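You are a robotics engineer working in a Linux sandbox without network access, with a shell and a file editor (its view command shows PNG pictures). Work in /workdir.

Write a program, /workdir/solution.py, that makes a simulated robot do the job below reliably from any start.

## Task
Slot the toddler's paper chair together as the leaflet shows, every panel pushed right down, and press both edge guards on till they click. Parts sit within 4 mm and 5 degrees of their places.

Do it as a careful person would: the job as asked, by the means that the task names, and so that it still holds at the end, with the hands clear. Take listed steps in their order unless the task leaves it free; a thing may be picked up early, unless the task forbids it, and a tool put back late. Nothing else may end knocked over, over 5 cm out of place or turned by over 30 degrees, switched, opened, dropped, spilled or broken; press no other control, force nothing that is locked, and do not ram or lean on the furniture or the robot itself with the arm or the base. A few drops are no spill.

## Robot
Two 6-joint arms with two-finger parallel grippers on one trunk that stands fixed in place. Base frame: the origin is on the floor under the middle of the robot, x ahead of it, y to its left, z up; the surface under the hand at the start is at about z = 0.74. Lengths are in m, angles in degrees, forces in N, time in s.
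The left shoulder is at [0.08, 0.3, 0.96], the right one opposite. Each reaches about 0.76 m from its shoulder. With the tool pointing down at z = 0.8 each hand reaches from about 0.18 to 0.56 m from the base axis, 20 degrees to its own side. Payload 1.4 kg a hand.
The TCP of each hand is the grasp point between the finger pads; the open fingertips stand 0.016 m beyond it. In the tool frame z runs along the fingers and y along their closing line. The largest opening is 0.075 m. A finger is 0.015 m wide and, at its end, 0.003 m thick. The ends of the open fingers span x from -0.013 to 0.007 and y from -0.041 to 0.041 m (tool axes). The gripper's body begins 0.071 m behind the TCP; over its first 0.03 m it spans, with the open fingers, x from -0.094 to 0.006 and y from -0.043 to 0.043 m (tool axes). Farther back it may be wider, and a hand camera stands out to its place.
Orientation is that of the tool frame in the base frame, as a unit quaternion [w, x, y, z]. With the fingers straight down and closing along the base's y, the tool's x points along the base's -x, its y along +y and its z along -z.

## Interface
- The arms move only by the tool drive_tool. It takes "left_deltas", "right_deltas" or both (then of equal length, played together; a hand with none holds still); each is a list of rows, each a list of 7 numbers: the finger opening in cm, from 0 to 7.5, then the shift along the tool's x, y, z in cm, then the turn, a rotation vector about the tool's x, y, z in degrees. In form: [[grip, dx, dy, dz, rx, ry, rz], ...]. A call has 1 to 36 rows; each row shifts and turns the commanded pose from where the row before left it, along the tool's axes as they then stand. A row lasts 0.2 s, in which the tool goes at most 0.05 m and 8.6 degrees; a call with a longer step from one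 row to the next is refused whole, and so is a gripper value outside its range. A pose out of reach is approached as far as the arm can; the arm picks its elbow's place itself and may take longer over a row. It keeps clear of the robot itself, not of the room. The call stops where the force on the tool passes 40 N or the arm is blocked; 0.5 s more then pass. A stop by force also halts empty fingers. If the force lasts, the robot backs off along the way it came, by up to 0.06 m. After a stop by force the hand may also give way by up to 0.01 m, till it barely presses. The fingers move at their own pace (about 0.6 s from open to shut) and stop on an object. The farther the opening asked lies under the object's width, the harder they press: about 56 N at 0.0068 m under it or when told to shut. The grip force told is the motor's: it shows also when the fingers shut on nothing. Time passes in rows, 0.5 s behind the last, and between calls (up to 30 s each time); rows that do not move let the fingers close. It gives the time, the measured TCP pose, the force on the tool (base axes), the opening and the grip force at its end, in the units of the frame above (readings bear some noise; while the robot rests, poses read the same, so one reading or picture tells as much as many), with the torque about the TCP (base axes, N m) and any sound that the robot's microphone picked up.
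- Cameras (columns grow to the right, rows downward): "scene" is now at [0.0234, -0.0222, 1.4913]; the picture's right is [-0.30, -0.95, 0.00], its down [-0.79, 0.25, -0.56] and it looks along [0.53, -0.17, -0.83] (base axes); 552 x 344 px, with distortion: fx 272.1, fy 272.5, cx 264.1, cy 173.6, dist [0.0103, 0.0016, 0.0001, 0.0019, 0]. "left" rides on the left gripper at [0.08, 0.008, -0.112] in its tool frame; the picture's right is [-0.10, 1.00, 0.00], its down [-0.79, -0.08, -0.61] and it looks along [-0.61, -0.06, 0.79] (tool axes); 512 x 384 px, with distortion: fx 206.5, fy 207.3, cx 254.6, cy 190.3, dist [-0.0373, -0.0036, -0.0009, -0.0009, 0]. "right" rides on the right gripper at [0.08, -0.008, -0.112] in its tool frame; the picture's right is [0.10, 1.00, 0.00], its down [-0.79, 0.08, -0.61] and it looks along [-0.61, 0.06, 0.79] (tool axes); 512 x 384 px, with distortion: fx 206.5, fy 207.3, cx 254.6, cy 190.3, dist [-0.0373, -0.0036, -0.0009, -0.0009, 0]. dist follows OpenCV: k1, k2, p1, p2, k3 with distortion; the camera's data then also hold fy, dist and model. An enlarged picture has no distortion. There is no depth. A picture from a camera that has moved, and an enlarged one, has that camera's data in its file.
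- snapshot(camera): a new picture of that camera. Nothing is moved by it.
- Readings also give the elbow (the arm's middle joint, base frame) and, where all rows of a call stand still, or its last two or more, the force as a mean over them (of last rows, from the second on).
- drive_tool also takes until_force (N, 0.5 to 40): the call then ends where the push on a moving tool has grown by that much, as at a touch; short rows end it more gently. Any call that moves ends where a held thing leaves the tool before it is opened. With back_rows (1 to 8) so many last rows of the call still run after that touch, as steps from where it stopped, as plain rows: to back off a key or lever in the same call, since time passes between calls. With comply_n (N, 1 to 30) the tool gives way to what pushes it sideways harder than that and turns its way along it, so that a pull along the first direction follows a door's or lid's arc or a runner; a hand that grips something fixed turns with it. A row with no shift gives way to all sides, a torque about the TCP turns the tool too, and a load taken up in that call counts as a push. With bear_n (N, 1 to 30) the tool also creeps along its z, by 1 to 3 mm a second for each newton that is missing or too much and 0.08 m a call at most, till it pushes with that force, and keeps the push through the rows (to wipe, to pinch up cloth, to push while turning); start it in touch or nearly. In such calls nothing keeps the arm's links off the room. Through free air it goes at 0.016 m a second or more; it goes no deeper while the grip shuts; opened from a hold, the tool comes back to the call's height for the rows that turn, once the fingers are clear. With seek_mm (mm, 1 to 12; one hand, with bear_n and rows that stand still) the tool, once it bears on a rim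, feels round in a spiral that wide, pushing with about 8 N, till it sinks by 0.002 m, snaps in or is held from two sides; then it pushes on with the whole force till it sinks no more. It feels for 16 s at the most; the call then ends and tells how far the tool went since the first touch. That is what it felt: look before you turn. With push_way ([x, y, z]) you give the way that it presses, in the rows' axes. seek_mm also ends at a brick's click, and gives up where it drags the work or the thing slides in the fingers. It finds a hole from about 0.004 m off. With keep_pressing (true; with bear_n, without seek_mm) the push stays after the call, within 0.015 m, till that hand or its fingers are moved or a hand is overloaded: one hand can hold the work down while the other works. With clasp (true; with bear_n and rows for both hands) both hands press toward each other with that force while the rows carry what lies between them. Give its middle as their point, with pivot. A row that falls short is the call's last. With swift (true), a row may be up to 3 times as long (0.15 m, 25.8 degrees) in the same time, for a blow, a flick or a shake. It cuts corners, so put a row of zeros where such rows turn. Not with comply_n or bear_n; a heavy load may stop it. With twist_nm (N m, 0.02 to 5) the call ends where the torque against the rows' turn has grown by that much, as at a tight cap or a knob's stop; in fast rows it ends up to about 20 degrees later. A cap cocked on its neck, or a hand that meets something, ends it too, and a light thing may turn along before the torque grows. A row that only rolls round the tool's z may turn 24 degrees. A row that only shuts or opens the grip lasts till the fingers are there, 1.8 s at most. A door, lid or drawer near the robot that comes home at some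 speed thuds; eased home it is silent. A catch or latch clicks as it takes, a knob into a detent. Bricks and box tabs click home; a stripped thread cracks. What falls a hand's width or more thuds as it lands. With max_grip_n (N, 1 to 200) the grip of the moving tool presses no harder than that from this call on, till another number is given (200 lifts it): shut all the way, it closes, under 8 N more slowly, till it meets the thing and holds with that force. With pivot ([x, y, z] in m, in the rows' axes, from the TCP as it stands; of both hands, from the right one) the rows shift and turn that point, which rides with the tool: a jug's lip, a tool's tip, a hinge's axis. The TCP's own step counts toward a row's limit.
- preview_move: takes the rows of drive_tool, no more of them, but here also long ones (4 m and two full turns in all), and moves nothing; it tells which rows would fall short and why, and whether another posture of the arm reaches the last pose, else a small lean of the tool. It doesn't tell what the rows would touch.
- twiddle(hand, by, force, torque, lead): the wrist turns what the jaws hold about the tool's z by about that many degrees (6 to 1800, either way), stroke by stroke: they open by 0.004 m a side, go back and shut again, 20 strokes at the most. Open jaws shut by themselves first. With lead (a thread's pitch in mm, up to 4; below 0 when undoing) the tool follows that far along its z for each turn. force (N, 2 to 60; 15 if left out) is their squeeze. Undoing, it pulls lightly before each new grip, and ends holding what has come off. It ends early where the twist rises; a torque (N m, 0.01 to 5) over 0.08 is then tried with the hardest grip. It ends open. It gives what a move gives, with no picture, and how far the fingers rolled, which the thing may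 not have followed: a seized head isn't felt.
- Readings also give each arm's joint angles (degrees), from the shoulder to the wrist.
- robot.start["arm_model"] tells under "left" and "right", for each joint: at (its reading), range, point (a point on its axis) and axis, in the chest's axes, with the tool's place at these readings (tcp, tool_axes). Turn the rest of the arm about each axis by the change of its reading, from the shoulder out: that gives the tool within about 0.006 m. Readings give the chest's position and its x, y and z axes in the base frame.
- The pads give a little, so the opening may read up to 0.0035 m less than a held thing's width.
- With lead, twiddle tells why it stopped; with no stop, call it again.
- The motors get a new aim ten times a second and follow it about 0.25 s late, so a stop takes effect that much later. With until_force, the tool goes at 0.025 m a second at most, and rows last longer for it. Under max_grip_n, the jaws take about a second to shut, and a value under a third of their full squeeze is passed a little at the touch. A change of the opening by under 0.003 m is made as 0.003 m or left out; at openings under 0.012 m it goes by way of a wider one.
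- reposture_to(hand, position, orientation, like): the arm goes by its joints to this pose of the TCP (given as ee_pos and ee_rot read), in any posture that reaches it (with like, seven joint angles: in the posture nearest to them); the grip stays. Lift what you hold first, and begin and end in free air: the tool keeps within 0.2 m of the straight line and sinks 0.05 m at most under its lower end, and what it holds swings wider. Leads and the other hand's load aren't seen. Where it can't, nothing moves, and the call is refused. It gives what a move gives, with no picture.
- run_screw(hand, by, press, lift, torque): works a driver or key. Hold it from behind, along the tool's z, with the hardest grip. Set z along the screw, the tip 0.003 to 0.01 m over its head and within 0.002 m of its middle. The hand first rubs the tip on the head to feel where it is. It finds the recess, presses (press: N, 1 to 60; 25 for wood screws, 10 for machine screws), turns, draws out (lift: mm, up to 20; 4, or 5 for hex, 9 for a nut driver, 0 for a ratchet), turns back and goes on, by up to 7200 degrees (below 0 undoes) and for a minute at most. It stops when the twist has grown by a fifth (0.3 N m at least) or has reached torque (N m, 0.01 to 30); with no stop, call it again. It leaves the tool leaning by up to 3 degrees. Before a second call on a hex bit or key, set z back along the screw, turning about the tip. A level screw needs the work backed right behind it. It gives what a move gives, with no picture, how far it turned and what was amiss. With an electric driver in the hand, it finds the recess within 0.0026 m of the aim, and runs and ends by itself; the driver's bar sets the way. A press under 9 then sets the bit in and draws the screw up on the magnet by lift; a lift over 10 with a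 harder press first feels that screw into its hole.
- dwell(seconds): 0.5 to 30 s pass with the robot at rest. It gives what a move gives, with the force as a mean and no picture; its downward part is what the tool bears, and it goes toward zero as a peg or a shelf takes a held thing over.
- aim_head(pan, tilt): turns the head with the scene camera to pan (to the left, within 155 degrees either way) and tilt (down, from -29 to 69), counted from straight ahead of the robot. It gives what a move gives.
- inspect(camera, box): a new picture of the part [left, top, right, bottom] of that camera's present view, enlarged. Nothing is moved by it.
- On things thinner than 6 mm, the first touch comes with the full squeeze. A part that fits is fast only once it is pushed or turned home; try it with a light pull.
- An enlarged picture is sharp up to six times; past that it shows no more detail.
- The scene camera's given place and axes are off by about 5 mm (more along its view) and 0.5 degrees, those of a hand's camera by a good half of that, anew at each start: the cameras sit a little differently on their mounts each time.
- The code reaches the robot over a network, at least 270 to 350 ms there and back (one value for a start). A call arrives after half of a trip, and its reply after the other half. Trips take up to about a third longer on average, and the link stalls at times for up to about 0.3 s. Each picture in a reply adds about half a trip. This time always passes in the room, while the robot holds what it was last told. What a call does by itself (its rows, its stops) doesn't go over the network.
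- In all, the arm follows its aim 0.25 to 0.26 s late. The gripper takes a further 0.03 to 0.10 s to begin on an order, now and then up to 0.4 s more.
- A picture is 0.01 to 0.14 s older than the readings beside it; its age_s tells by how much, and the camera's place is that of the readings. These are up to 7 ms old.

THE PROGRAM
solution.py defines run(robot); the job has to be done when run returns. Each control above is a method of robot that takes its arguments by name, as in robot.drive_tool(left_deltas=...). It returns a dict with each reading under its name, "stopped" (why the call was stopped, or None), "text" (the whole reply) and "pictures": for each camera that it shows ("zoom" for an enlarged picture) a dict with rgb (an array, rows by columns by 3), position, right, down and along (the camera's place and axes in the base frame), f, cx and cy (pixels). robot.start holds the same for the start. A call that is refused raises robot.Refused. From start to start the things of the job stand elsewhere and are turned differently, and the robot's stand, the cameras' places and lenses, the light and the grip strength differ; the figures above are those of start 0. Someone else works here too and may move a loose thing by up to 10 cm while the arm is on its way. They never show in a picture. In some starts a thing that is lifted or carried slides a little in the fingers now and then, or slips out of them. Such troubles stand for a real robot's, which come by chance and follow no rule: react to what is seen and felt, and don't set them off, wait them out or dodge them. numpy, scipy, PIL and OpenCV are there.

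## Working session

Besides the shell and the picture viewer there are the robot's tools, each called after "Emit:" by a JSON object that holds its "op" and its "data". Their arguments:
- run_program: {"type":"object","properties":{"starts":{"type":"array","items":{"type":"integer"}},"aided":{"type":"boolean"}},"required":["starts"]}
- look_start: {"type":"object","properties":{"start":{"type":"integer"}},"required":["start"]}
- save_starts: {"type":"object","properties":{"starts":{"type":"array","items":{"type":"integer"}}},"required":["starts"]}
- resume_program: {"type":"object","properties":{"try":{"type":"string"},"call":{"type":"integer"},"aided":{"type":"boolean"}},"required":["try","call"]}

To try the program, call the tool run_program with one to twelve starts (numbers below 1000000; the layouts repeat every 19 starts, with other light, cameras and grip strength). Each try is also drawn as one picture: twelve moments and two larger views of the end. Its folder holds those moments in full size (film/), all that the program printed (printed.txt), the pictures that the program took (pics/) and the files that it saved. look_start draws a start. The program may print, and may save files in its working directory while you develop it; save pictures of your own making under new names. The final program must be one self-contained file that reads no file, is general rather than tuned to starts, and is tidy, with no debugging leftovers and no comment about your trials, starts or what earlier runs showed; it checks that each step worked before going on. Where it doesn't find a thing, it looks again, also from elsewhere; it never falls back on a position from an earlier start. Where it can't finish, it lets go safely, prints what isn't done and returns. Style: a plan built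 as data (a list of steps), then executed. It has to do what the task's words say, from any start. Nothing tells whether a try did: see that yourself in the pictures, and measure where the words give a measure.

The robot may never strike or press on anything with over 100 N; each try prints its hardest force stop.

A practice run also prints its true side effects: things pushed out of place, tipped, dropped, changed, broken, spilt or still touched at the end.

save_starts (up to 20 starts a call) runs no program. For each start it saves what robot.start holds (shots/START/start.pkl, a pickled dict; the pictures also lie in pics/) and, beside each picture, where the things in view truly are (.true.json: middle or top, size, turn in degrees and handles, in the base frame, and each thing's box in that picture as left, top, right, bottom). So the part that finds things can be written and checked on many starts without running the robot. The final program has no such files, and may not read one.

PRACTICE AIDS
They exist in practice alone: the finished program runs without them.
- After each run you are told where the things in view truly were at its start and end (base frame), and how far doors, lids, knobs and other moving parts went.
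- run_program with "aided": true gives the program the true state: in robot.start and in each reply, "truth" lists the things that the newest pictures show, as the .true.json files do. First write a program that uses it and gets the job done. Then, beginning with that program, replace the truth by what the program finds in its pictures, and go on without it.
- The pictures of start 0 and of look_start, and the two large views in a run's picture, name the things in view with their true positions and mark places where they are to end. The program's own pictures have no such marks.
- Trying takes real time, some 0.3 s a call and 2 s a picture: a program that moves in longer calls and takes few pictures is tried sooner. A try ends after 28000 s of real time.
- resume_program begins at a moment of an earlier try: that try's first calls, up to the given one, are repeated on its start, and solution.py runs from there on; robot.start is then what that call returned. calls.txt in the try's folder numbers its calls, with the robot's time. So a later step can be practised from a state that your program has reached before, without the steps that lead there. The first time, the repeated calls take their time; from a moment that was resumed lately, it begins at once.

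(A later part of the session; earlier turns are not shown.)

```bash
cd /workdir/dev; cat src/45_fallen.py src/50_hand.py
```

```text
# ---------------------------------------------------------------- where a fallen part may lie

TABLE_TOP = 0.74
GRID, GRID_SIZE = 0.003, (320, 600)
FALLEN_SPREAD = spread(3, [5, 1.2, 1.2])


def on_grid(points):
    return (points[..., :2] + [0, 0.9]) / GRID


def height_under(heights, points):
    columns, rows = np.moveaxis(np.int32(on_grid(points) + 0.5), -1, 0)
    return heights.take(rows * GRID_SIZE[0] + columns, mode="clip")


def box_corners(bodies):
    return [apply(body.T, list(itertools.product(*box.T))) for body in bodies for box in body.shape.boxes]


def paint(layer, pixels, value):
    cv2.fillConvexPoly(layer, cv2.convexHull(np.int32(pixels + 0.5)), value)


def relief(bodies):
    """How high the bodies stand, on a grid over the table."""
    heights = np.full(GRID_SIZE[::-1], TABLE_TOP, np.float32)
    for box in sorted(box_corners(bodies), key=lambda box: box[:, 2].max()):
        paint(heights, on_grid(box), box[:, 2].max())
    return heights


@functools.cache
def rim_of(shape):
    """Points close together along the outer edges of a part, 3 mm within it."""
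    lines = [np.linspace(-half, half, int(half / 0.004) + 1) for half in shape.hull[1] - 3 * MM]
    return np.array([p for p in itertools.product(*lines) if sum(v in line[[0, -1]] for v, line in zip(p, lines)) > 1])


def lowered(shape, heights, guesses):
    """The poses at which a part comes down on a relief, for rows of x, y, yaw, pitch and roll."""
    poses = np.tile(np.eye(4), (len(guesses), 1, 1))
    poses[:, :3, :3], poses[:, :2, 3] = Rotation.from_euler("ZYX", guesses[:, 2:]).as_matrix(), guesses[:, :2]
    rim = carried(poses, rim_of(shape))
    poses[:, 2, 3] = (height_under(heights, rim) - rim[..., 2]).max(1) + 3 * MM
    return poses


def direction(ways):
    return np.int32(np.arctan2(ways[..., 1], ways[..., 0]) * DIRECTIONS / np.pi + DIRECTIONS + 0.5) % DIRECTIONS


class Clues:
    """What a view shows of a part's colour, and of edges, that the known bodies do not explain."""

    def __init__(self, view, part, bodies, heights):
        self.view, self.shape, self.blurred = view, part.shape, {}
        expected, free = np.zeros(view.size[::-1], np.float32), np.pad(np.ones(view.size[::-1] - 2, np.float32), 1)
        for box in box_corners([body for body in bodies if body.colour == part.colour]):
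            paint(expected, view.project(box), 1)
        for box in box_corners(view.covers):
            if (apply(inverse(view.T), box)[:, 2] > 0).all():
                paint(free, view.project(box), 0)
        shown = view.colour_map(part.colour)
        self.colours = (shown * (1 - cv2.dilate(expected, None)) - 0.7 * (1 - shown)) * free
        self.edges = view.edge_maps(0) * free
        for body in bodies:
            index = seen_edges(view, body, bodies)
            ends = [view.project(apply(body.T, (body.shape.middle + s * body.shape.half)[index])) for s in (-1.2, 1.2)]
            for a, b, layer in zip(*np.int32(np.array(ends) + 0.5).tolist(), direction(ends[1] - ends[0])):
                for k in range(layer - 2, layer + 3):
                    cv2.line(self.edges[k % DIRECTIONS], a, b, 0, 2)
        eye, self.shade = view.T[:3, 3], heights  # below the shade a point is hidden
        for share in np.arange(0.2, 0.99, 0.005):
            toward_eye = np.c_[share * np.eye(2), (1 - share) * on_grid(eye)]
            nearer = cv2.warpAffine(heights, toward_eye, GRID_SIZE, flags=cv2.WARP_INVERSE_MAP)
            self.shade = np.maximum(self.shade, eye[2] + (nearer - eye[2]) / share)

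    def merits(self, poses, blur, pick):
        """How well the part suits the clues at these poses, judged by some of its pieces of edge."""
        view, shape = self.view, self.shape
        if blur not in self.blurred:
            self.blurred[blur] = np.array([cv2.GaussianBlur(layer, (0, 0), blur) * blur ** 0.7 for layer in self.edges])
        inside, middles = carried(poses, shape.inside[:len(pick) // 2]), carried(poses, shape.middle[pick])
        shown = [points[..., 2] > height_under(self.shade, points) - 4 * MM for points in (inside, middles)]
        eyes = np.einsum("nji,nj->ni", poses[:, :3, :3], view.T[:3, 3] - poses[:, :3, 3])
        facing = ((eyes @ shape.faces[pick].reshape(-1, 3).T).reshape(len(poses), -1, 2) > 0).any(2)
        pixels = view.project(middles)
        ways = view.project(carried(poses, (shape.middle + shape.half)[pick])) - pixels
        lengths = (np.linalg.norm(ways, axis=2) * np.linalg.norm(eyes, axis=1, keepdims=True) / (view.f * 0.004)).clip(0, 1)
        columns, rows = np.moveaxis(np.int32(pixels + 0.5).clip(0, view.size - 1), -1, 0)
        edges = (self.blurred[blur][direction(ways), rows, columns] - 0.05) * lengths * facing * shown[1]
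        areas = abs(unit(eyes)) @ unit(1 / shape.hull[1])
        return 2 * edges.mean(1) + areas * (view.at(self.colours, inside) * shown[0]).mean(1)


def fallen_poses(part, views, bodies, scatter, count=60000):
    """Distinct poses round where a part was lost that rest on something and suit the pictures, the best first."""
    random, shape, heights = np.random.default_rng(0), part.shape, relief(bodies)
    clues = [Clues(view, part, bodies, heights) for view in views]
    tips = np.array([[0, 0, 0, 0, 0], [0, 0, 0, 4, 0], [0, 0, 0, -4, 0], [0, 0, 0, 0, 15], [0, 0, 0, 0, -15]]) * DEG
    guesses = random.normal(size=(count, 5)) * [scatter, scatter, 8 * scatter, 0.45, 9] + [*part.T[:2, 3], heading(part.T), 0, 0]
    guesses[::2, 3], guesses[::3, 4] = 0, random.integers(4, size=count // 3) * np.pi / 2
    for blur, keep, children in ((4, 3000, 6), (3, 1000, 12), (2, 400, 20), (1.5, 200, 30), (1, 200, 0)):
        pick, values = random.permutation(len(shape.middle))[:40 if blur > 2 else 120], []
        for some in np.array_split(guesses, len(guesses) // 2000):
            poses = lowered(shape, heights, some)
            values += list(np.mean([clue.merits(poses, blur, pick) for clue in clues], axis=0))
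        best = np.argsort(values)[-6 * keep:]
        levels = np.array([lowered(shape, heights, guesses[best] + tip)[:, 2, 3] for tip in tips])
        best = best[np.argsort(30 * (levels[0] - levels.min(0) - 2 * MM).clip(0, 0.008) - np.take(values, best))]
        kinds = np.round(guesses[best] / [0.08, 0.02, 0.2, 0.3, 0.6])
        parents = guesses[best[np.sort(np.unique(kinds, axis=0, return_index=True)[1])[:keep]]]
        steps = random.normal(size=(children, len(parents), 5)) * (random.random((children, len(parents), 5)) < 0.6)
        guesses = np.vstack([parents, *(parents + steps * blur * [0.003, 0.002, 0.012, 0.02, 0.05])])
    found = []
    for T in lowered(shape, heights, guesses):
        if all(abs(apply(T, shape.corners) - apply(other, shape.corners)).max() > 0.02 for other in found):
            found.append(T)
    return found[:12]


def best_fit(part, poses, views, bodies):
    """The part at the pose near one of these where it explains the most edges, and how many more than without it."""
    def explained(things):
        share, count = agreement(views, things, things)
        return (share - 0.6) * count

    fits, plain = [], explained(bodies)
    for T in poses:
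        probe = Body(part.name, part.shape, T, part.colour)
        share = match(Freedom([probe], T, FALLEN_SPREAD), views, [probe], bodies, (1,), 1)
        inside = apply(probe.T, probe.shape.inside)
        painted = np.concatenate([view.colour_at(part.colour, inside)[~hidden(inside, view.T[:3, 3], bodies + view.covers)] for view in views])
        if share > 0.5 and painted.sum() > 0.4 * len(painted) and overlap(probe, [b for b in bodies if b.shape is part.shape]) < 0.3:
            fits.append((explained(bodies + [probe]) - plain, probe))
    return max(fits, key=lambda fit: fit[0], default=(0, None))


def best_side_up(part, views, bodies):
    return best_fit(part, [part.T @ pose(X * roll * DEG) for roll in (0, 90, 180, 270)], views, bodies)


# ---------------------------------------------------------------- hands

PARKED = np.array([-65.0, 10, 85, 70, 90, 0]) * DEG
STIFFNESS = np.array([80.0, 80, 80, 10, 10, 10])  # N m per radian
ROW_SHIFT, ROW_TURN = 0.046, 8.0 * DEG


class Trouble(Exception):
    """A step did not go as it should."""


class Unclear(Trouble):
    """The pictures do not show what they should."""


class Offsets:
    """Learns from pictures how the true joints and tool differ from their readings."""

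    TOOL = spread(3, 0.4)

    def __init__(self, arm):
        self.arm, self.seen = arm, []
        self.postures, self.weights, self.tool = np.zeros((0, 6)), np.zeros((0, 6)), np.eye(4)

    def likeness(self, q, ages):
        apart = ((q[:, None] - self.postures) ** 2).sum(2)
        return DEG ** 2 * (2.0 ** 2 + 0.7 ** 2 * np.exp(-apart / 1.5) + 0.25 ** 2 * np.exp(-apart / 0.3 - ages / 2))

    def joints(self, q):
        q = np.atleast_2d(q)
        return self.likeness(q, np.arange(len(self.postures))[::-1]) @ self.weights

    def true(self, q):
        """True tool poses and joint places at joint readings."""
        T, joints = self.arm.forward(q + self.joints(q))
        return T @ self.tool, joints

    def reading(self, T):
        """The joint readings at which the tool truly has these poses, and the room left to the limits."""
        true, room = self.arm.solve(T @ inverse(self.tool))
        q = true - self.joints(true - self.joints(true))
        return q, np.minimum(room, self.arm.solve(self.arm.forward(q)[0])[1])

    def doubt(self, T):
        """From 0 to 1: how unlike all postures seen so far the one for this pose is."""
        return np.linalg.norm(self.postures - self.reading(T)[0], axis=1).min(initial=1.2) / 1.2

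    def learn(self, q, T, sigma):
        self.seen = self.seen[-39:] + [(q, T, sigma, self.arm.slopes(q))]
        postures, poses, sigmas, slopes = (np.array(column) for column in zip(*self.seen))
        count = len(postures)
        self.postures, self.weights, self.tool = postures, np.zeros((count, 6)), np.eye(4)
        alike = self.likeness(postures, abs(np.arange(count)[:, None] - np.arange(count)))
        rows = slopes.reshape(-1, 6)
        gram = (rows @ rows.T * np.kron(alike, np.ones((6, 6))) + np.kron(np.ones((count, count)), np.diag(self.TOOL ** 2)))
        noise, pull = np.hypot(sigmas, spread(0.3, 0.08)).ravel() ** 2, np.zeros((count, 6))
        for _ in range(3):
            guess = self.arm.forward(postures + alike @ self.weights)[0] @ self.tool
            left = np.ravel([twist(A, B) for A, B in zip(guess, poses)]) - noise * pull.ravel()
            pull += np.linalg.solve(gram + np.diag(noise), left).reshape(count, 6)
            self.weights = np.einsum("nij,ni->nj", slopes, pull)
            self.tool = moved(np.eye(4), self.TOOL ** 2 * pull.sum(0))


class Hand:
    """An arm with its gripper and camera; hold is the pose of its load in the tool."""

    def __init__(self, cell, side):
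        self.cell, self.side, self.arm = cell, side, Arm(cell.reading, side)
        self.offsets, self.random = Offsets(self.arm), np.random.default_rng(0)
        self.command, self.opening = self.read(), min(0.075, self.tells("opening"))
        self.load, self.hold, self.width, self.last_grip, self.watching = None, None, 0.0, None, None
        picture = cell.reading["pictures"][side]
        self.camera = View(picture, inverse(self.command) @ camera_pose(picture))

    def tells(self, name):
        return self.cell.reading[f"{self.side}_{name}"]

    def read(self):
        w, *v = self.tells("ee_rot")
        return pose(Rotation.from_quat([*v, w]).as_matrix(), self.tells("ee_pos"))

    def joints(self):
        return self.arm.solve(self.read())[0][0]

    def where(self):
        return self.offsets.true(self.joints())[0][0]

    def take(self, part, hold):
        self.load, self.hold, self.width, part.on = part, hold, float(self.tells("opening")), self
        part.T = self.where() @ hold

    def bodies(self, q=None):
        """Gripper, camera and links at these joint readings, or where they are now."""
        q = self.joints() if q is None else q
        T = self.offsets.true(q)[0][0]
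        return [Body("hand", hand_shape(self.tells("opening")), T), Body("camera", CAMERA_BOOM, T),
                *self.arm.link_bodies(q + self.offsets.joints(q))]

    def bodies_at(self, *poses):
        return [body for q in self.offsets.reading(np.array(poses))[0] for body in self.bodies(q)]

    # ------------------------------------------------------------ moving

    def rows(self, postures):
        """Rows that lead the command through these joint readings, none of them too long."""
        rows = []
        for T in self.arm.forward(postures)[0]:
            for count in range(int(max(np.linalg.norm(twist(self.command, T).reshape(2, 3), axis=1)
                                       / [0.049, 8.5 * DEG])) + 1, 0, -1):
                step = twist(self.command, T) / count
                self.command = moved(self.command, step)
                rows.append([self.opening * 100, *(step[:3] * 100).tolist(), *(step[3:] / DEG).tolist()])
        return rows

    def play(self, postures, **options):
        """Moves through joint readings. Returns why the move was stopped, if it was."""
        start, rows, self.watching = self.command, self.rows(postures), None
        for first in range(0, len(rows), 36):
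            reply = self.cell.call("drive_tool", **{self.side + "_deltas": rows[first:first + 36]}, **options)
            if "row's line" in (reply["stopped"] or ""):
                way = twist(start, self.command)
                self.command = moved(start, way * (twist(start, self.read())[:3] @ way[:3] / max(way[:3] @ way[:3], 1e-9)).clip(0, 1))
                return reply["stopped"]
            if reply["stopped"] or "now the measured" in reply["text"] or "out of reach" in reply["text"]:
                self.command = self.read()
                return reply["stopped"] or "out of reach"
        return None

    def aim(self):
        return self.arm.solve(self.command)[0][0]

    def grip(self, opening, **options):
        self.opening = float(opening)
        self.play(self.aim(), **options)
        return self.tells("opening")

    def straight(self, T, speed=0.1, onward=False, **options):
        """Takes the tool along a line to a true pose; onward keeps the lead that the command has over it."""
        lead = (self.aim() - self.joints()) * onward
        start = self.offsets.true(self.aim() - lead)[0][0]
        way = twist(start, T)
        count = int(max(np.linalg.norm(way[:3]) / speed * 5, np.linalg.norm(way[3:]) / ROW_TURN * 1.5)) + 1
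        postures, room = self.offsets.reading(np.array([moved(start, way * k / count) for k in range(1, count + 1)]))
        if room.min() < -1:
            raise Trouble(f"the {self.side} arm cannot reach there")
        return self.play(postures + lead, **options)

    def leaning(self, q, force):
        """The command at which the joints' springs push the tool with a force."""
        return q + self.arm.slopes(q)[:3].T @ (force @ self.arm.forward(q)[0][0, :3, :3]) / STIFFNESS

    def push(self, force):
        """Pushes for a moment on something that holds the tool up."""
        rest = self.aim()
        way = np.linspace(rest, self.leaning(self.joints(), force), int(np.linalg.norm(force) / 5) + 4)
        way = way[np.cumprod(self.arm.solve(self.arm.forward(way)[0])[1] > -1) > 0]
        self.play(np.vstack([way[1:], way[-1:], way[::-1], rest]))

    def withdraw(self, way, **options):
        """Shifts the tool till the readings show it, however hard the command pressed it against something."""
        goal = shift(way) @ self.where()
        for _ in range(3):
            if self.straight(goal, **options):
                return
            if (goal - self.where())[:3, 3] @ unit(way) < 0.012:
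                return self.take_up_lag()
            self.command = self.read()

    def take_up_lag(self):
        """In free air the command cannot be far from the readings, whatever it was taken to be."""
        lag = twist(self.command, self.read())
        self.command = moved(self.command, lag * np.clip(np.linalg.norm(lag * [1, 1, 1, 0.2, 0.2, 0.2]) / 0.012, 0.1, 1))

    def settle(self, T, within=1.0 * MM):
        """Makes up for the joints' friction till the readings put the tool at a true pose."""
        goal = self.offsets.reading(T)[0][0]
        for _ in range(4):
            off = twist(self.where(), T)
            if np.linalg.norm(off * [1, 1, 0.5, 0.1, 0.1, 0.1]) < within:
                break
            self.play(self.aim() + goal - self.joints())

    def paced(self, corners):
        """Joint readings along a path, one per row, slow at its ends."""
        fine = np.vstack([np.linspace(a, b, 40) for a, b in zip(corners, corners[1:])])
        T = self.arm.forward(fine)[0]
        turns = Rotation.from_matrix(T[:-1, :3, :3].transpose(0, 2, 1) @ T[1:, :3, :3]).magnitude()
        rows = np.max([np.linalg.norm(np.diff(T[:, :3, 3], axis=0), axis=1) / ROW_SHIFT, turns / ROW_TURN,
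                       abs(np.diff(fine, axis=0)).max(1) / (10 * DEG)], axis=0)
        gone = np.r_[0, np.cumsum(rows)]
        steps = np.r_[0.5, np.ones(int(gone[-1])), 0.5]
        marks = np.cumsum(steps) * gone[-1] / steps.sum()
        return np.array([np.interp(marks, gone, joint) for joint in fine.T]).T

    def travel(self, goal, opening=None):
        """Goes round everything to joint readings or to a true pose."""
        if goal.ndim == 2:
            (goal,), (room,) = self.offsets.reading(goal)
            if room < -1:
                raise Trouble(f"the {self.side} arm cannot reach there")
        self.opening = self.opening if opening is None else opening
        self.take_up_lag()
        stopped = self.play(self.paced(self.route(self.aim(), goal)))
        if stopped:
            raise Trouble(f"the {self.side} arm was stopped on its way: {stopped}")
        self.take_up_lag()

    def parked(self):
        return abs(self.aim() - PARKED).max() < 0.1

    def park(self):
        if not self.parked():
            self.travel(PARKED)

    # ------------------------------------------------------------ keeping clear

    def room(self, q, obstacles, balls):
        """How far links, and balls that ride on the tool, keep from the obstacles at these joint readings."""
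        T, joints = self.offsets.true(q)
        links, radii = self.arm.link_balls(joints)
        riding = carried(T, balls)
        own = np.linalg.norm(riding[:, ::3, None] - links[:, None, :7], axis=3) - balls[::3, 3, None] - radii[:7]
        ahead = ((joints[:, 3] - joints[:, 0]) * unit(joints[:, 0] - self.arm.base)).sum(1)
        return np.min([clearance(riding, balls[:, 3], obstacles), clearance(links, radii, obstacles),
                       own.min((1, 2)) + 0.01, ahead - 0.07], axis=0)

    def ease(self, *stations):
        """For candidate tool poses at several stations, each given with an opening and its obstacles:
        the least room to limits (degrees) and obstacles (mm). The fingertips may come closer."""
        least = np.full(len(stations[0][0]), 12.0)
        for poses, opening, obstacles in stations:
            q, room = self.offsets.reading(poses)
            least, balls = np.minimum(least, room), hand_balls(opening)
            balls[balls[:, 2] > -0.03, 3] -= 10 * MM
            hopeful = np.flatnonzero(least > -3)
            for some in np.array_split(hopeful, len(hopeful) // 100 + 1) if len(hopeful) else ():
                least[some] = np.minimum(least[some], self.room(q[some], obstacles, balls) / MM)
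        return least

    def route(self, start, goal):
        """Corners of a short, low and clear path between two joint readings."""
        obstacles = self.cell.obstacles(self)
        balls = hand_balls(max(self.opening, self.tells("opening")))
        if self.load:
            riding = self.load.shape.balls
            balls = np.vstack([balls, np.c_[apply(self.hold, riding[:, :3]), riding[:, 3]]])
        ends = np.array([start, goal])
        at_ends = self.room(ends, obstacles, balls) - 2 * MM

        def reached(a, b):
            """The last clear posture on the way from a to b."""
            q = np.linspace(a, b, int(np.linalg.norm((b - a) * [1, 1, 1, 0.7, 0.6, 0.4]) / 0.04) + 2)
            needed = (at_ends + 0.03 * np.linalg.norm(q[:, None] - ends, axis=2)).min(1).clip(None, 0.03)
            for first in range(0, len(q), 10):
                blocked = self.room(q[first:first + 10], obstacles, balls) < needed[first:first + 10]
                if blocked.any():
                    return q[max(0, first + blocked.argmax() - 1)]
            return b

        def clear(path):
            return all(reached(a, b) is b for a, b in zip(path, path[1:]))

        if clear([start, goal]):
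            return [start, goal]
        return shortened(self.arm, explore(self.arm, start, goal, reached, self.random), clear)


def explore(arm, start, goal, reached, random):
    """A clear path, found by two trees that grow toward each other."""
    def grow(tree, toward):
        path = min(tree, key=lambda p: np.linalg.norm(p[-1] - toward))
        end = reached(path[-1], toward)
        if end is toward or np.linalg.norm(end - path[-1]) > 0.05:
            path = path + [end]
            tree.append(path)
        return path

    trees, level = [[[start]], [[goal]]], arm.forward([start, goal])[0][:, 2, 3].max()
    for turn in range(600):
        targets = start + (goal - start) * random.uniform(-0.1, 1.1) + random.normal(size=(30, 6)) * min(0.7, 0.15 + turn / 150)
        targets = targets.clip(*arm.span)
        heights = arm.forward(targets)[0][:, 2, 3] - level
        near = grow(trees[turn % 2], targets[abs(heights - random.uniform(0, 0.04 + 0.002 * turn)).argmin()])
        far = grow(trees[1 - turn % 2], near[-1])
        if far[-1] is near[-1]:
            return (near + far[-2::-1])[::-1 if turn % 2 else 1]
    raise Trouble(f"the {arm.side} arm finds no clear way")


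def shortened(arm, path, clear):
    """A path with stretches of it replaced by shorter and lower ones that are clear, too."""
    random = np.random.default_rng(0)

    def cost(corners):
        q = np.vstack([np.linspace(a, b, 8) for a, b in zip(corners, corners[1:])])
        steps = np.diff(np.c_[arm.forward(q)[0][:, :3, 3] * [1, 1, 2], 0.1 * q], axis=0)
        return np.linalg.norm(steps, axis=1).sum() + 0.01 * len(corners)

    for _ in range(150):
        marks = np.sort(random.uniform(-0.5, len(path) - 0.5, 2)).clip(0, len(path) - 1)
        a, b = np.array([np.interp(marks, range(len(path)), joint) for joint in np.transpose(path)]).T
        aside = random.normal(size=(random.integers(2), 6)) * random.uniform(0, 0.25) * np.linalg.norm(b - a)
        stretch = [a, *((a + b) / 2 + aside).clip(*arm.span), b]
        trial = path[:int(np.ceil(marks[0]))] + stretch + path[int(marks[1]) + 1:]
        if cost(trial) < cost(path) and clear(stretch):
            path = trial
    return path
```

```bash
cd /workdir/dev; cat src/60_cell.py
```

```text
# ---------------------------------------------------------------- what stands where

HEAD_AIMS = (0, 53), (8, 58), (-6, 50)
ON_TABLE = spread([2, 2, 0.3], [0.05, 0.05, 0.4])
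IN_HAND = spread([3, 2, 3], [0.6, 2.5, 0.6]), spread([3, 2, 3], [2.2, 2.5, 1])  # thin things, wide things
TABLE = Body("table", Shape([((-300, 1500), (-1500, 1500), (640, 740))]), np.eye(4))
TRUNK = Body("trunk", Shape([((-300, 170), (-450, 450), (640, 862)), ((-300, 10), (-70, 70), (640, 1600)),
                             ((-300, 80), (-110, 110), (1400, 1600))]), np.eye(4))
RACK = [("rear bar", BAR, 0, -119, "brown"), ("front bar", BAR, 0, -85, "brown"),  # panels in the stand's axes
        ("right rib", RIB, 40, -51, "brown"), ("middle rib", RIB, 40, -17, "brown"), ("left rib", RIB, 40, 17, "brown"),
        ("yellow slat", SLAT, 0, 51, "yellow"), ("green slat", SLAT, 0, 85, "green"), ("red slat", SLAT, 0, 119, "red")]
SHAPES = {"channel": CHANNEL, **{name: shape for name, shape, *_ in RACK}}


class Cell:
    """The robot and everything on its table."""

    def __init__(self, robot):
        self.robot, self.reading = robot, dict(robot.start)
        self.left, self.right = self.hands = Hand(self, "left"), Hand(self, "right")
        self.head_fix, self.wide = np.eye(4), None
        self.frame = Body("frame", FRAME, shift(Z * TABLE_TOP))
        self.stand = Body("stand", STAND, shift(Z * TABLE_TOP), "grey")
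        self.things = [self.frame, self.stand, *self.racked()]
        self.beyond, self.lost, self.heard = [], [], ""

    def call(self, control, **arguments):
        try:
            reply = getattr(self.robot, control)(**arguments)
        except self.robot.Refused as refusal:
            raise Trouble(f"{control} was refused: {refusal}") from None
        self.reading.update(reply)
        self.heard += str(reply.get("heard") or "")
        for hand in self.hands:
            if hand.load:
                hand.load.T = hand.where() @ hand.hold
                if hand.tells("opening") < hand.width - 3.5 * MM:
                    part, part.on, hand.load, hand.command = hand.load, None, None, hand.read()
                    raise Trouble(f"the {part.name} slipped out of the {hand.side} hand")
        return reply

    def racked(self):
        """The panels as the stand holds them."""
        return [Body(name, shape, self.stand.T @ shift([x * MM, y * MM, PLATE * MM - shape.hull[0, 2]]), colour, self.stand)
                for name, shape, x, y, colour in RACK]

    def waiting(self, name):
        """The parts of this name that are not in the chair yet."""
        parts = [body for body in self.things if body.name == name and body.on is not self.frame]
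        if not parts:
            raise Trouble(f"the {name} is not found")
        return parts

    def placed(self, name, place):
        """The part of this name that was let go at a place in the chair, if there is one."""
        return next((part for part in self.group(self.frame) if part.name == name
                     and np.linalg.norm((part.T - self.frame.T @ place)[:2, 3]) < 0.02), None)

    def group(self, body):
        return [body] + [part for part in self.things if part.on is body]

    def holder(self):
        return next((hand for hand in self.hands if hand.load), None)

    def other(self, hand):
        return self.right if hand is self.left else self.left

    def fixtures(self, but=None):
        return [TABLE, TRUNK, *self.beyond, *(body for body in self.things if body is not but)]

    def obstacles(self, hand):
        return self.fixtures(hand.load) + self.other(hand).bodies()

    def make_way(self, hand):
        """Parks the other hand."""
        self.other(hand).park()

    # ------------------------------------------------------------ pictures

    def head_view(self, points=None):
        """The scene camera's picture, enlarged on these points if any are given."""
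        if points is None:
            picture = self.call("snapshot", camera="scene")["pictures"]["scene"]
        else:
            picture = self.call("inspect", camera="scene", box=self.wide.box_round(points, 6))["pictures"]["zoom"]
        return View(picture, camera_pose(picture) @ self.head_fix, self.left.bodies() + self.right.bodies())

    def hand_view(self, hand, points=None):
        if points is None:
            picture = self.call("snapshot", camera=hand.side)["pictures"][hand.side]
        else:
            box = hand.camera.box_round(apply(inverse(hand.where()), points), 2.5)
            picture = self.call("inspect", camera=hand.side, box=box)["pictures"]["zoom"]
        covers = hand.bodies()[:1] + self.other(hand).bodies()
        return View(picture, hand.where() @ inverse(hand.read()) @ camera_pose(picture), covers)

    def observe(self, hand, points, loose=(), detail=None, apart=None):
        """Corrects the places of a hand, its load and the things around from new pictures, and returns these.

        The scene camera is enlarged on points, the hand's on detail. loose pairs parts with how far they may be off;
        apart is a part that is left out of it.
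        """
        near = [self.hand_view(hand)] + ([] if detail is None else [self.hand_view(hand, detail)])
        views = near + [self.head_view(points)]
        known = [b for b in self.things if b is not apart]
        standing = [b for b in known if b.on is not hand]
        tool = Body("tool", None, hand.where())
        held = [hand.load] if hand.load else []
        freedoms = [Freedom(self.group(b), b.T, ON_TABLE) for b in standing if not b.on]
        for freedom in freedoms[:2]:
            members = [b for b in freedom.members if b is not apart]
            if agreement(views[-1:], members, self.things)[1] > 100:
                if match(freedom, views[-1:], members, self.things, (0.9, 4), 0.68) < (0.55 if members[1:] else 0.45):
                    raise Unclear(f"the {members[0].name} is not where it was")
        doubt = hand.offsets.doubt(tool.T)
        freedoms.append(Freedom([tool, *near, *(v.covers[0] for v in near), *held], tool.T, spread(3 + 5 * doubt, 0.9 + 1.4 * doubt)))
        match(freedoms[-1], near, standing, self.things, (1, 1.6, 2.6), 0.66)
        singles = [Freedom([part], part.T, sigma) for part, sigma in loose]
        for single in singles:
            match(single, views, single.members, self.things, (1, 2.5), 0.66)
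        for part in held:
            singles.append(Freedom([part], tool.T, IN_HAND[hand.width > 0.02]))
            plain = agreement(views[-1:], held, self.things)[1] > 45
            match(singles[-1], views, held, self.things, (0.4, 1, 2.5) if plain else (0.1, 1, 2.5), 0.8 if plain else 0.5)
        sigmas = refine(freedoms + singles, views, known, self.things, (3, 3, 2, 2, 2, 2))
        share, count = agreement(near, standing, self.things)
        if share > 0.52 and count >= 20:
            hand.offsets.learn(hand.joints(), tool.T, sigmas[len(freedoms) - 1])
        elif count >= 100:
            raise Unclear(f"the {hand.side} hand's camera does not show what it should")
        self.note_holds()
        return views

    def note_holds(self):
        for hand in self.hands:
            if hand.load:
                hand.hold = inverse(hand.where()) @ hand.load.T

    def measure(self, hand, part, sigma, points, detail, guesses=(np.eye(4),)):
        """Fits a part to the pictures of an idle hand and of the head, from each of some guesses in its own axes.

        Returns the share of its edges that agree.
        """
        views, fits = self.observe(hand, points, (), detail, part), []
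        for part.T in part.T @ np.array(guesses):
            share = match(Freedom([part], part.T, sigma), views, [part], self.things, (0.3, 1, 1.8), 0.8)
            if part.shape is SLAT:
                slide(views[-1], part, self.things)
                share = match(Freedom([part], part.T, sigma), views, [part], self.things, (0.3,), 0.8)
            fits.append((share, part.T))
        print("   guesses", np.round([share for share, _ in fits], 2))
        share, part.T = max(fits, key=lambda fit: fit[0])
        self.note_holds()
        print("   measured", round(share, 2), ["%.2f/%d" % agreement([v], [part], self.things) for v in views])
        return share

    # ------------------------------------------------------------ finding things

    def find(self, body, xs, ys, yaws):
        """Finds the frame or the stand, with all that is slotted into it. Returns the view that shows it."""
        group = self.group(body)

        def candidates():
            if self.beyond:
                yield body.T, 0.68
            yield from ((T, 0.55) for T in itertools.islice(sweep(self.wide, group, xs, ys, yaws * DEG), 4))

        for T, enough in candidates():
            freedom = Freedom(group, body.T, ON_TABLE)
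            freedom.move_to(T)
            view = self.head_view(np.vstack([member.corners() for member in group]))
            before, fine = view.T, Freedom(group, body.T, spread([6, 6, 0.1], [0.01, 0.01, 1.5]))
            search(fine, [view], group)
            refine([fine, Freedom([view], view.T, self.head_spread())], [view], group)
            if agreement([view], group, self.things if self.beyond else group)[0] > enough:
                view.T = before
                return view
            Freedom(group, body.T, ON_TABLE).move_to(freedom.home)
        if self.beyond and group == [self.stand]:
            return self.head_view(body.corners())
        raise Unclear(f"the {body.name} is not found")

    def head_spread(self):
        return spread([4, 4, 7], 0.4) * (0.1 if self.beyond else 1)

    def find_furniture(self):
        """Finds frame and stand, and levels the scene camera by them."""
        views = [self.find(self.frame, np.arange(0.28, 0.7, 0.008), np.arange(-0.28, 0.3, 0.008), np.arange(-42, 43, 3))]
        views.append(self.find(self.stand, np.arange(0.26, 0.7, 0.01), self.frame.T[1, 3] + np.arange(0.22, 0.5, 0.006),
                               np.arange(-27, 28, 3)))
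        before = views[0].T
        freedoms = [Freedom(self.group(b), b.T, spread([8, 8, 0.1], [0.01, 0.01, 1.5])) for b in (self.frame, self.stand)]
        freedoms.append(Freedom(views, before, self.head_spread()))
        refine(freedoms, views, self.group(self.frame) + self.group(self.stand), reaches=(7, 6, 5, 4, 3, 2, 2, 2))
        self.head_fix = self.head_fix @ inverse(before) @ views[0].T
        self.wide.T = self.wide.T @ inverse(before) @ views[0].T

    def missing(self, name):
        return (len(CHANNEL_X) if name == "channel" else 1) - sum(body.name == name for body in self.things)

    def find_channels(self):
        """Finds the channels that still lie to the right of the frame."""
        probe = Body("channel", CHANNEL, shift(Z * (TABLE_TOP + PLATE * MM - CHANNEL.hull[0, 2])))
        top = np.array(list(itertools.product(np.linspace(-135, 135, 10), (-15, 0, 15), [26.5]))) * MM
        self.wide.blank("brown", self.things, probe.corners()[:, 2].max())
        places = sweep(self.wide, [probe], np.arange(0.24, 0.7, 0.008), np.arange(-0.75, self.frame.T[1, 3] - 0.1, 0.005),
                       np.arange(-45, 46, 3) * DEG, self.things[:], top)
        found = []
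        for T in itertools.islice((T for T in places if overlap(Body("channel", CHANNEL, T), found) < 0.3), 10):
            channel = Body("channel", CHANNEL, T)
            view = self.head_view(channel.corners())
            freedom = Freedom([channel], T @ shift(Z * CHANNEL.hull[1, 2]), spread([6, 5, 2], [5, 0.4, 2]))
            search(freedom, [view], [channel], self.things, 900)
            refine([freedom], [view], [channel], self.things)
            if 0.5 < agreement([view], [channel], self.things)[0] < 0.8:
                gain, fitted = best_side_up(channel, [view], self.things)
                channel = fitted if gain > 30 else channel
            print("   channel", channel.T[:3, 3].round(3), "%.2f/%d" % agreement([view], [channel], self.things), "%.2f/%d" % agreement([view], [channel], self.things, True))
            if overlap(channel, found) < 0.05 and agreement([view], [channel], self.things)[0] > 0.6:
                found.append(channel)
                self.things.append(channel)
            if not self.missing("channel"):
                break

    def look_from_aside(self, part):
        """Pictures of a part that is not among the known things yet, by the nearer hand and the head."""
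        spot = apply(inverse(self.frame.T), part.T[:3, 3])
        hand = self.left if spot[1] > -0.03 else self.right
        self.things.append(part)
        try:
            post_watcher(self, hand, spot, self.things, 0.8)
            return self.observe(hand, part.corners(), apart=part)
        except Trouble:
            return [self.head_view(part.corners())]
        finally:
            self.things.remove(part)
            hand.park()

    def find_fallen(self, part, scatter):
        """Looks round where a part was lost, and then closely at the likeliest place."""
        places = [self.frame.T @ step.place for step in PLAN if step.part == part.name]
        slots = places + [body.T for body in self.racked() if body.name == part.name]
        views = [self.head_view(cube_round(np.r_[part.T[:2, 3], 0.8], np.array([0.13 + scatter, 0.13 + scatter, 0.04])))]
        gain, probe = best_fit(part, slots + fallen_poses(part, views, self.things, scatter), views, self.things)
        print("   glimpsed", part.name, round(gain), probe and probe.T[:3, 3].round(3))
        if gain > 4:
            views = self.look_from_aside(probe)
            gain, probe = best_fit(part, [probe.T, *slots, *fallen_poses(probe, views, self.things, 0.025, 30000)], views, self.things)
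        if gain > 4:
            gain, probe = best_side_up(probe, views, self.things)
        if gain > 8:
            print("   fallen", part.name, round(gain), "%.2f/%d" % agreement(views, [probe], self.things), probe.T[:3, 3].round(3), round(heading(probe.T) / DEG), probe.T[2, :3].round(2))
            near = [0.008, 0.008, 0.02 if part.shape is SLAT else 0.01]
            if probe.T[2, 2] > 0.95 and any((abs(twist(T, probe.T)[:3]) < near).all() for T in places):
                probe.on = self.frame
            self.things.append(probe)

    def survey(self):
        """With both arms parked: finds everything that is not in a hand, with the head turned otherwise if need be."""
        self.lost += [body for body in self.things if not body.on and body.name in SHAPES]
        for aim, scatter in zip(HEAD_AIMS, (0.07, 0.11, 0.2)):
            self.call("aim_head", pan=aim[0], tilt=aim[1])
            self.wide = self.head_view()
            self.things = [b for b in self.things if b.on or b in (self.frame, self.stand)]
            try:
                self.find_furniture()
            except Unclear:
                if aim == HEAD_AIMS[-1]:
                    raise
                continue
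            if self.missing("channel"):
                self.find_channels()
            for part in self.lost:
                if self.missing(part.name) and overlap(part, [b for b in self.things if b.name == part.name]) < 0.5:
                    self.find_fallen(part, scatter)
            if not any(map(self.missing, SHAPES)):
                self.lost = []
                break
        self.beyond = self.beyond or self.unknown_ground()

    def unknown_ground(self):
        """Boxes that keep the arms from whatever else stands behind the channels or left of the stand."""
        back = max(channel.corners()[:, 0].max() for channel in self.waiting("channel")) / MM + 30
        side, left = (f(b.corners()[:, 1]) / MM for f, b in ((np.min, self.frame), (np.max, self.stand)))
        return [Body("beyond", Shape([box]), np.eye(4)) for box in (((back, 1200), (-900, side - 30), (740, 1010)),
                                                                  ((100, 1200), (left + 50, 1200), (740, 870)))]

    def open_view(self):
        """Raises both hands and swings them out of the scene camera's way."""
        rows = {}
        for hand in self.hands:
            raised = hand.arm.solve(shift(Z * 0.12) @ hand.command)[0][0]
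            rows[hand.side + "_deltas"] = hand.rows(hand.paced([hand.aim(), raised, PARKED]))
        length = max(map(len, rows.values()))
        self.call("drive_tool", **{k: r + [[r[-1][0], 0, 0, 0, 0, 0, 0]] * (length - len(r)) for k, r in rows.items()})
```

```bash
cd /workdir/dev; cat src/65_grips.py
```

```text
# ---------------------------------------------------------------- grips

HALF_TURN = pose(Z * np.pi)
RACKED_SPREAD = spread([3, 1, 0.5], [1.5, 0.3, 0.4])
LOOSE_SPREAD = spread([4, 3, 1.5], [3, 0.4, 1.5])
# T and the way back are in the part's axes; with a final grip the part can be brought to its place
Grip = collections.namedtuple("Grip", "T back width opening force cost final", defaults=[False])


class Kind:
    """How a kind of part is taken from above and slotted in (mm, N)."""

    def __init__(self, side, width, opening, depth, spots, catches=(), release=-1, force=200):
        self.side, self.spots, self.force = side, spots, force
        self.width, self.opening, self.depth, self.release = (v * MM for v in (width, opening, depth, release))
        self.catches = np.array(catches) * MM


KINDS = {BAR: Kind("left", 6, 26, 14, (-90, -76, -44, -30, -16, 16, 30, 44, 76, 90), (90, 45)),
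         RIB: Kind("left", 6, 26, 14, (-75, -25, 25, 75), (70, 35)),
         SLAT: Kind("left", 6, 26, 14, range(-120, 121, 15)),
         CHANNEL: Kind("right", 48, 63, -3, range(-120, 121, 15), (47, 22), 15, 30)}
PINCHES = {  # other ways to hold a part: closing line, width, opening, and the x, y and z of spots between the fingers
    BAR: [(X, 52, 56, [30], [0], (22, 38)), (X, 22, 26, [135], [0], (-38, -15)), (Y, 6, 20, (30, 90, 139), [0], (40, -40))],
    RIB: [(X, 34, 46, [25], [0], (18, 28)), (X, 34, 38, [75], [0], [28]), (X, 29, 33, [93.5], [0], [-28]),
          (Z, 70, 75, (25, 58), [0], [0]), (Y, 6, 20, (25, 62, 103), [0], (30, -30))],
    SLAT: [(Z, 52, 66, (0, 30, 60, 90, 137), [0], [0]), (X, 22, 26, [135], [0], [-18]),
           (Y, 6, 20, (20, 60, 100, 139), [0], (21, -21))],
    CHANNEL: [(Z, 53, 67, (30, 90, 137), (-14, 14), [0]), (Y, 48, 63, (30, 90, 137), [0], (-14, 14))]}
EDGE_FORCE = 30


def raised(T, height):
    return shift(Z * height) @ T


def backed(T, distance):
    return T @ shift(-Z * distance)


def lean_of(part):
    return np.arctan2(part.T[2, 1], part.T[2, 2])


def righted(part, height):
    """In a part's axes: its pose if it were stood up straight about its middle line at some height."""
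    return pose(-X * lean_of(part), Z * height) @ shift(-Z * height)


def tool_poses(T, grips, distance=0.0):
    """The tool's poses for these grips on a part at pose T, drawn back by a distance."""
    poses = np.array([grip.T for grip in grips])
    poses[:, :3, 3] += distance * np.array([grip.back for grip in grips])
    return T @ poses


def fitting(shape, grips):
    """Those grips at which the gripper's body and camera are clear of the part."""
    balls = hand_balls(0)
    balls = balls[balls[:, 2] < -0.07]
    balls[-1, 3] += 0.015
    gaps = clearance(carried(tool_poses(np.eye(4), grips), balls), balls[:, 3], [Body("part", shape, np.eye(4))])
    return list(itertools.compress(grips, gaps > 4 * MM))


@functools.cache
def top_grips(shape):
    """Grips on a part's faces from above."""
    kind = KINDS[shape]
    return fitting(shape, [Grip(top_grip([spot * MM, 0, shape.hull[1, 2] - kind.depth], tilt * DEG, spin * DEG), Z,
                                kind.width, kind.opening, kind.force, abs(spot) / 40 + abs(tilt) / 25)
                           for spot, tilt, spin in itertools.product(kind.spots, range(-35, 61, 5), (0, 180))])


@functools.cache
def spare_grips(shape):
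    """Grips from all round for a part that has fallen over: across its edges, on a tab, or on the very rim."""
    grips = []
    for line, width, opening, xs, *spots in PINCHES[shape]:
        square = pose(np.c_[np.cross(line, np.roll(line, 1)), line, np.roll(line, 1)])
        for *spot, flip, turn, askew, out in itertools.product(
                {*xs, *(-x for x in xs)}, *spots, (0, 180), range(0, 360, 15), (0, -20, 20) if width < 20 else [0], (7, 13)):
            T = shift(np.array(spot) * MM) @ square @ pose(Y * turn * DEG) @ pose(X * askew * DEG) @ pose(Z * flip * DEG)
            cost = abs(spot[0]) / 40 + 5 * abs(T[0, 2]) + out / 3 + 20 / (opening - width) + abs(askew) / 5
            grips.append(Grip(backed(T, out * MM), -T[:3, 2], width * MM, opening * MM, EDGE_FORCE if width > 6 else 200, cost))
    return fitting(shape, grips)


# ---------------------------------------------------------------- taking a part

def get_bearings(cell, hand, over):
    """Before a hand's first job: looks down on things from high above, to learn how far its readings are off."""
    if not hand.offsets.seen:
        cell.make_way(hand)
        x, y = min(over.T[0, 3], 0.48), over.T[1, 3]
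        options = np.array(list(itertools.product((0, 0.04, 0.08, 0.12), (0, 0.04), (0, 10, 20, 30))))
        poses = np.array([top_grip([x - back, y, 0.96 + up], tilt * DEG) for back, up, tilt in options])
        q, room = hand.offsets.reading(poses)
        ease = np.minimum(room, hand.room(q, cell.obstacles(hand), hand_balls(0.075)) / MM - 30)
        hand.travel(poses[(ease.clip(None, 5) - options @ [20, 20, 0.08]).argmax()])
        cell.observe(hand, over.corners())


def look(cell, hand, points, loose=(), detail=None):
    """Looks with a hand's own camera and the head's, and makes sure that the parts in question are there."""
    views = cell.observe(hand, points, loose, detail)
    for part in [part for part, _ in loose] + ([hand.load] if hand.load else []):
        share, count = agreement(views, [part], cell.things)
        ends, end_count = agreement(views, [part], cell.things, ends_only=True)
        slid = part.shape is CHANNEL and not part.on and end_count >= 8 and ends < 0.5
        if share < (0.4 if part is hand.load else 0.5) or count < 8 or slid:
            part.on = part.on if part.on in cell.hands else None
            raise Unclear(f"the {part.name} is not where it was")


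def close_in(hand, goal, look_anew, within=3 * MM):
    """Looks and corrects till the tool truly stands at the pose that goal() gives."""
    lever = max(0.04, hand.load.shape.hull[1, 0]) if hand.load else 0.14
    for _ in range(4):
        look_anew()
        off = np.linalg.norm(twist(hand.where(), goal()) * [1, 1, 1, lever, lever, lever])
        if off > within:
            hand.straight(goal())
        hand.settle(goal(), within / 3)
        if off < 2 * within:
            return
    raise Trouble(f"the {hand.side} hand does not come to rest in its place")


def reach_for(hand, part, T):
    """Takes the open fingers round a part, or back again if they do not get there freely."""
    start = hand.where()
    way = (T - start)[:3, 3]
    if hand.straight(T, until_force=12) or (T - hand.where())[:3, 3] @ unit(way) > 0.009:
        hand.straight(start)
        raise Trouble(f"the {hand.side} hand met something on its way to the {part.name}")
    hand.settle(T, 1.5 * MM)


def close_on(hand, part, grip):
    """Shuts the fingers on a part, and returns its pose in the tool. They centre it, and square it if it is thin."""
    hold, hand.last_grip = inverse(hand.where()) @ part.T, grip
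    if abs(hand.grip(0, max_grip_n=grip.force) - grip.width + MM) > 3.6 * MM:
        hand.grip(grip.opening)
        raise Trouble(f"the {hand.side} hand did not close on the {part.name}")
    if grip.width < 0.02:
        across = hold[:3, abs(hold[1, :3]).argmax()]
        hold = pose(np.cross(across, Y * np.sign(across[1]))) @ hold
    return shift(-Y * apply(hold, grip.T[:3, 3])[1]) @ hold


def approach(cell, hand, part, grip):
    """Brings a hand by sight to its grip on a part."""
    if part.on:
        play = RACKED_SPREAD if part.on is cell.stand else spread(2, 0.8)
    else:
        play = ON_TABLE if part is cell.frame else LOOSE_SPREAD if part.T[2, 2] > 0.9 else FALLEN_SPREAD
    within = np.clip((grip.opening - grip.width) / 3, 2 * MM, 5 * MM)

    def before(distance):
        return tool_poses(part.T, [grip], distance)[0]

    def look_anew():
        look(cell, hand, part.corners(), [(part, play)])

    hand.travel(before(0.056 + 0.025 * hand.offsets.doubt(before(0))), grip.opening)
    close_in(hand, lambda: before(0.046), look_anew, within)
    reach_for(hand, part, before(0))
    if not part.on:
        look_anew()
        hand.settle(before(0), within)


def grasp(cell, hand, part, grip):
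    approach(cell, hand, part, grip)
    return close_on(hand, part, grip)


def pick_up(cell, hand, part, grip):
    hand.take(part, grasp(cell, hand, part, grip))
    hand.straight(raised(hand.where(), 0.1), 0.15)
    cell.observe(hand, part.corners())


def let_go(hand, on, by=0.012):
    part = hand.load
    hand.load, part.on = None, on
    hand.grip(min(0.075, hand.tells("opening") + by))


# ---------------------------------------------------------------- passing a part from hand to hand

def fingertip_gaps(cell, part, grips):
    """For grips of one opening: how near (mm) the open fingertips come to anything on their way."""
    balls = hand_balls(grips[0].opening)
    tips = balls[balls[:, 2] > -0.03]
    return np.min([clearance(carried(tool_poses(part.T, grips, distance), tips), tips[:, 3], cell.fixtures(), 0.004)
                   for distance in (0, 0.005, 0.012, 0.025)], axis=0) / MM


def takeable(cell, hand, part, grips):
    """Those grips with which a hand can pick a part up; the tighter they are, the more they cost."""
    obstacles, result = cell.fixtures(part), []
    for opening, group in itertools.groupby(grips, lambda grip: grip.opening):
        some = list(group)
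        poses = tool_poses(part.T, some)
        ease = hand.ease((poses, opening, obstacles), (tool_poses(part.T, some, 0.065), opening, obstacles),
                         (raised(poses, 0.1), opening, []))
        result += [grip._replace(cost=grip.cost + 2 * max(0, 9 - e) + 2 * (4 - gap))
                   for grip, e, gap in zip(some, ease, fingertip_gaps(cell, part, some)) if e > 3 and gap > -0.7]
    return result


def grip_pairs(firsts, seconds):
    """Pairs of grips that two hands can have on one part, the cheapest first, each with the gap between the hands."""
    if not firsts or not seconds:
        return []
    firsts = sorted(firsts, key=lambda grip: grip.cost)
    balls, pairs = hand_balls(seconds[0].opening), []
    takers = np.hstack([carried(tool_poses(np.eye(4), seconds, distance), balls) for distance in (0, 0.06)])
    for k in np.unique(np.geomspace(1, len(firsts), 20000 // len(seconds)).astype(int)) - 1:
        giver = [Body("hand", shape, tool_poses(np.eye(4), [firsts[k]], distance)[0])
                 for shape in (hand_shape(firsts[k].opening), CAMERA_BOOM) for distance in (0, 0.045)]
        gaps = clearance(takers, np.tile(balls[:, 3], 2), giver)
        pairs += [(firsts[k], second, gap) for second, gap in zip(seconds, gaps) if gap > 0.012]
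    return sorted(pairs, key=lambda pair: pair[0].cost + pair[1].cost + max(0, 33 - pair[2] / MM) / 2)


def plan_meeting(cell, giver, part, pairs):
    """A pair of grips for the giver and the other hand, and a pose in the air at which both can hold a part so."""
    taker, obstacles = cell.other(giver), cell.fixtures(part)
    level = np.array([pose(Z * yaw * DEG, at) for *at, yaw in itertools.product(
        np.arange(0.3, 0.55, 0.04), np.arange(-0.12, 0.2, 0.06), (0.97, 1.0, 1.06, 1.12), range(0, 360, 15))])
    for roll in (0, 45, -45, 90, -90):
        places, rooms = level @ pose(X * roll * DEG), {}
        places = places[clearance(carried(places, part.shape.corners), np.zeros(8), obstacles) > 0.03]
        far = np.linalg.norm(places[:, :3, 3] - apply(cell.frame.T, [-0.06, 0, 0.28]), axis=1)
        for first, second, gap in pairs[:200] + pairs[200::len(pairs) // 200 + 1]:
            for hand, grip in ((giver, first), (taker, second)):
                if (hand, id(grip)) not in rooms:
                    rooms[hand, id(grip)] = np.minimum(*(hand.arm.comfort(tool_poses(places, [grip], d)) for d in (0, 0.06)))
            room = np.minimum(rooms[giver, id(first)], rooms[taker, id(second)]).clip(None, 15)
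            for place in places[np.argsort(15 * far - room - 99 * (room > 9))[:min(12, (room > 9).sum())]]:
                giving, q = (place @ first.T)[None], taker.offsets.reading(tool_poses(place, [second]))[0]
                if (clearance(carried(place[None], part.shape.balls), part.shape.balls[:, 3], obstacles)[0] > 0.025
                        and giver.ease((giving, first.opening, obstacles))[0] > 8
                        and taker.ease(*((tool_poses(place, [second], d), second.opening, obstacles) for d in (0, 0.06)))[0] > 8
                        and taker.room(q, giver.bodies_at(*giving), hand_balls(second.opening))[0] > min(0.025, gap - 0.008)):
                    print("   meeting", giver.side, roll, round(heading(place) / DEG), place[:3, 3].round(2), "first", (first.T[:3, 3] / MM).round(), first.T[:3, 2].round(2), round(first.width / MM), round(first.cost, 1), "second", (second.T[:3, 3] / MM).round(), second.T[:3, 2].round(2), second.final, round(gap / MM))
                    return first, second, place
    return None


def plan_hand_over(cell, part, finals):
    """Giver, both grips and meeting place for passing a part on, to one of the other hand's final grips if that can be.

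    Failing that, it goes to a grip from which it can be passed back.
    """
    if part.on in cell.hands:
        firsts = {part.on: [part.on.last_grip._replace(T=inverse(part.on.hold))]}
    else:
        grips = top_grips(part.shape) + ([] if part.on else spare_grips(part.shape))
        firsts = {hand: takeable(cell, hand, part, grips) for hand in cell.hands}
    givers = sorted(filter(firsts.get, firsts), key=lambda hand: min(grip.cost for grip in firsts[hand]))
    for direct, giver in itertools.product((True, False), givers):
        seconds = finals[cell.other(giver)]
        if not direct:
            onward = grip_pairs(top_grips(part.shape), (finals[giver] or seconds)[:10])
            seconds = list({id(first): first for first, _, gap in onward if gap > 0.025}.values())
        meeting = plan_meeting(cell, giver, part, grip_pairs(firsts[giver], seconds))
        if meeting:
            return giver, *meeting
    raise Trouble(f"no way is found to get hold of the {part.name}")


def pass_along(cell, part, finals):
    """Picks a part up and passes it between the hands till one of them has it by one of its final grips."""
    for hand in cell.hands:
        get_bearings(cell, hand, part.on if part.on is cell.stand and hand is cell.left else cell.frame)
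    for _ in range(4):
        giver, first, second, meeting = plan_hand_over(cell, part, finals)
        if not giver.load:
            cell.make_way(giver)
            pick_up(cell, giver, part, first)
            continue
        taker = cell.other(giver)
        cell.make_way(giver)
        giver.travel(meeting @ inverse(giver.hold))
        cell.observe(giver, part.corners())
        hold = grasp(cell, taker, part, second)
        let_go(giver, None, first.opening - first.width + MM)
        taker.take(part, hold)
        giver.straight(shift(part.T[:3, :3] @ first.back * 0.045) @ giver.where())
        if second.final:
            return
    raise Trouble(f"the {part.name} does not get into the right grip")
```

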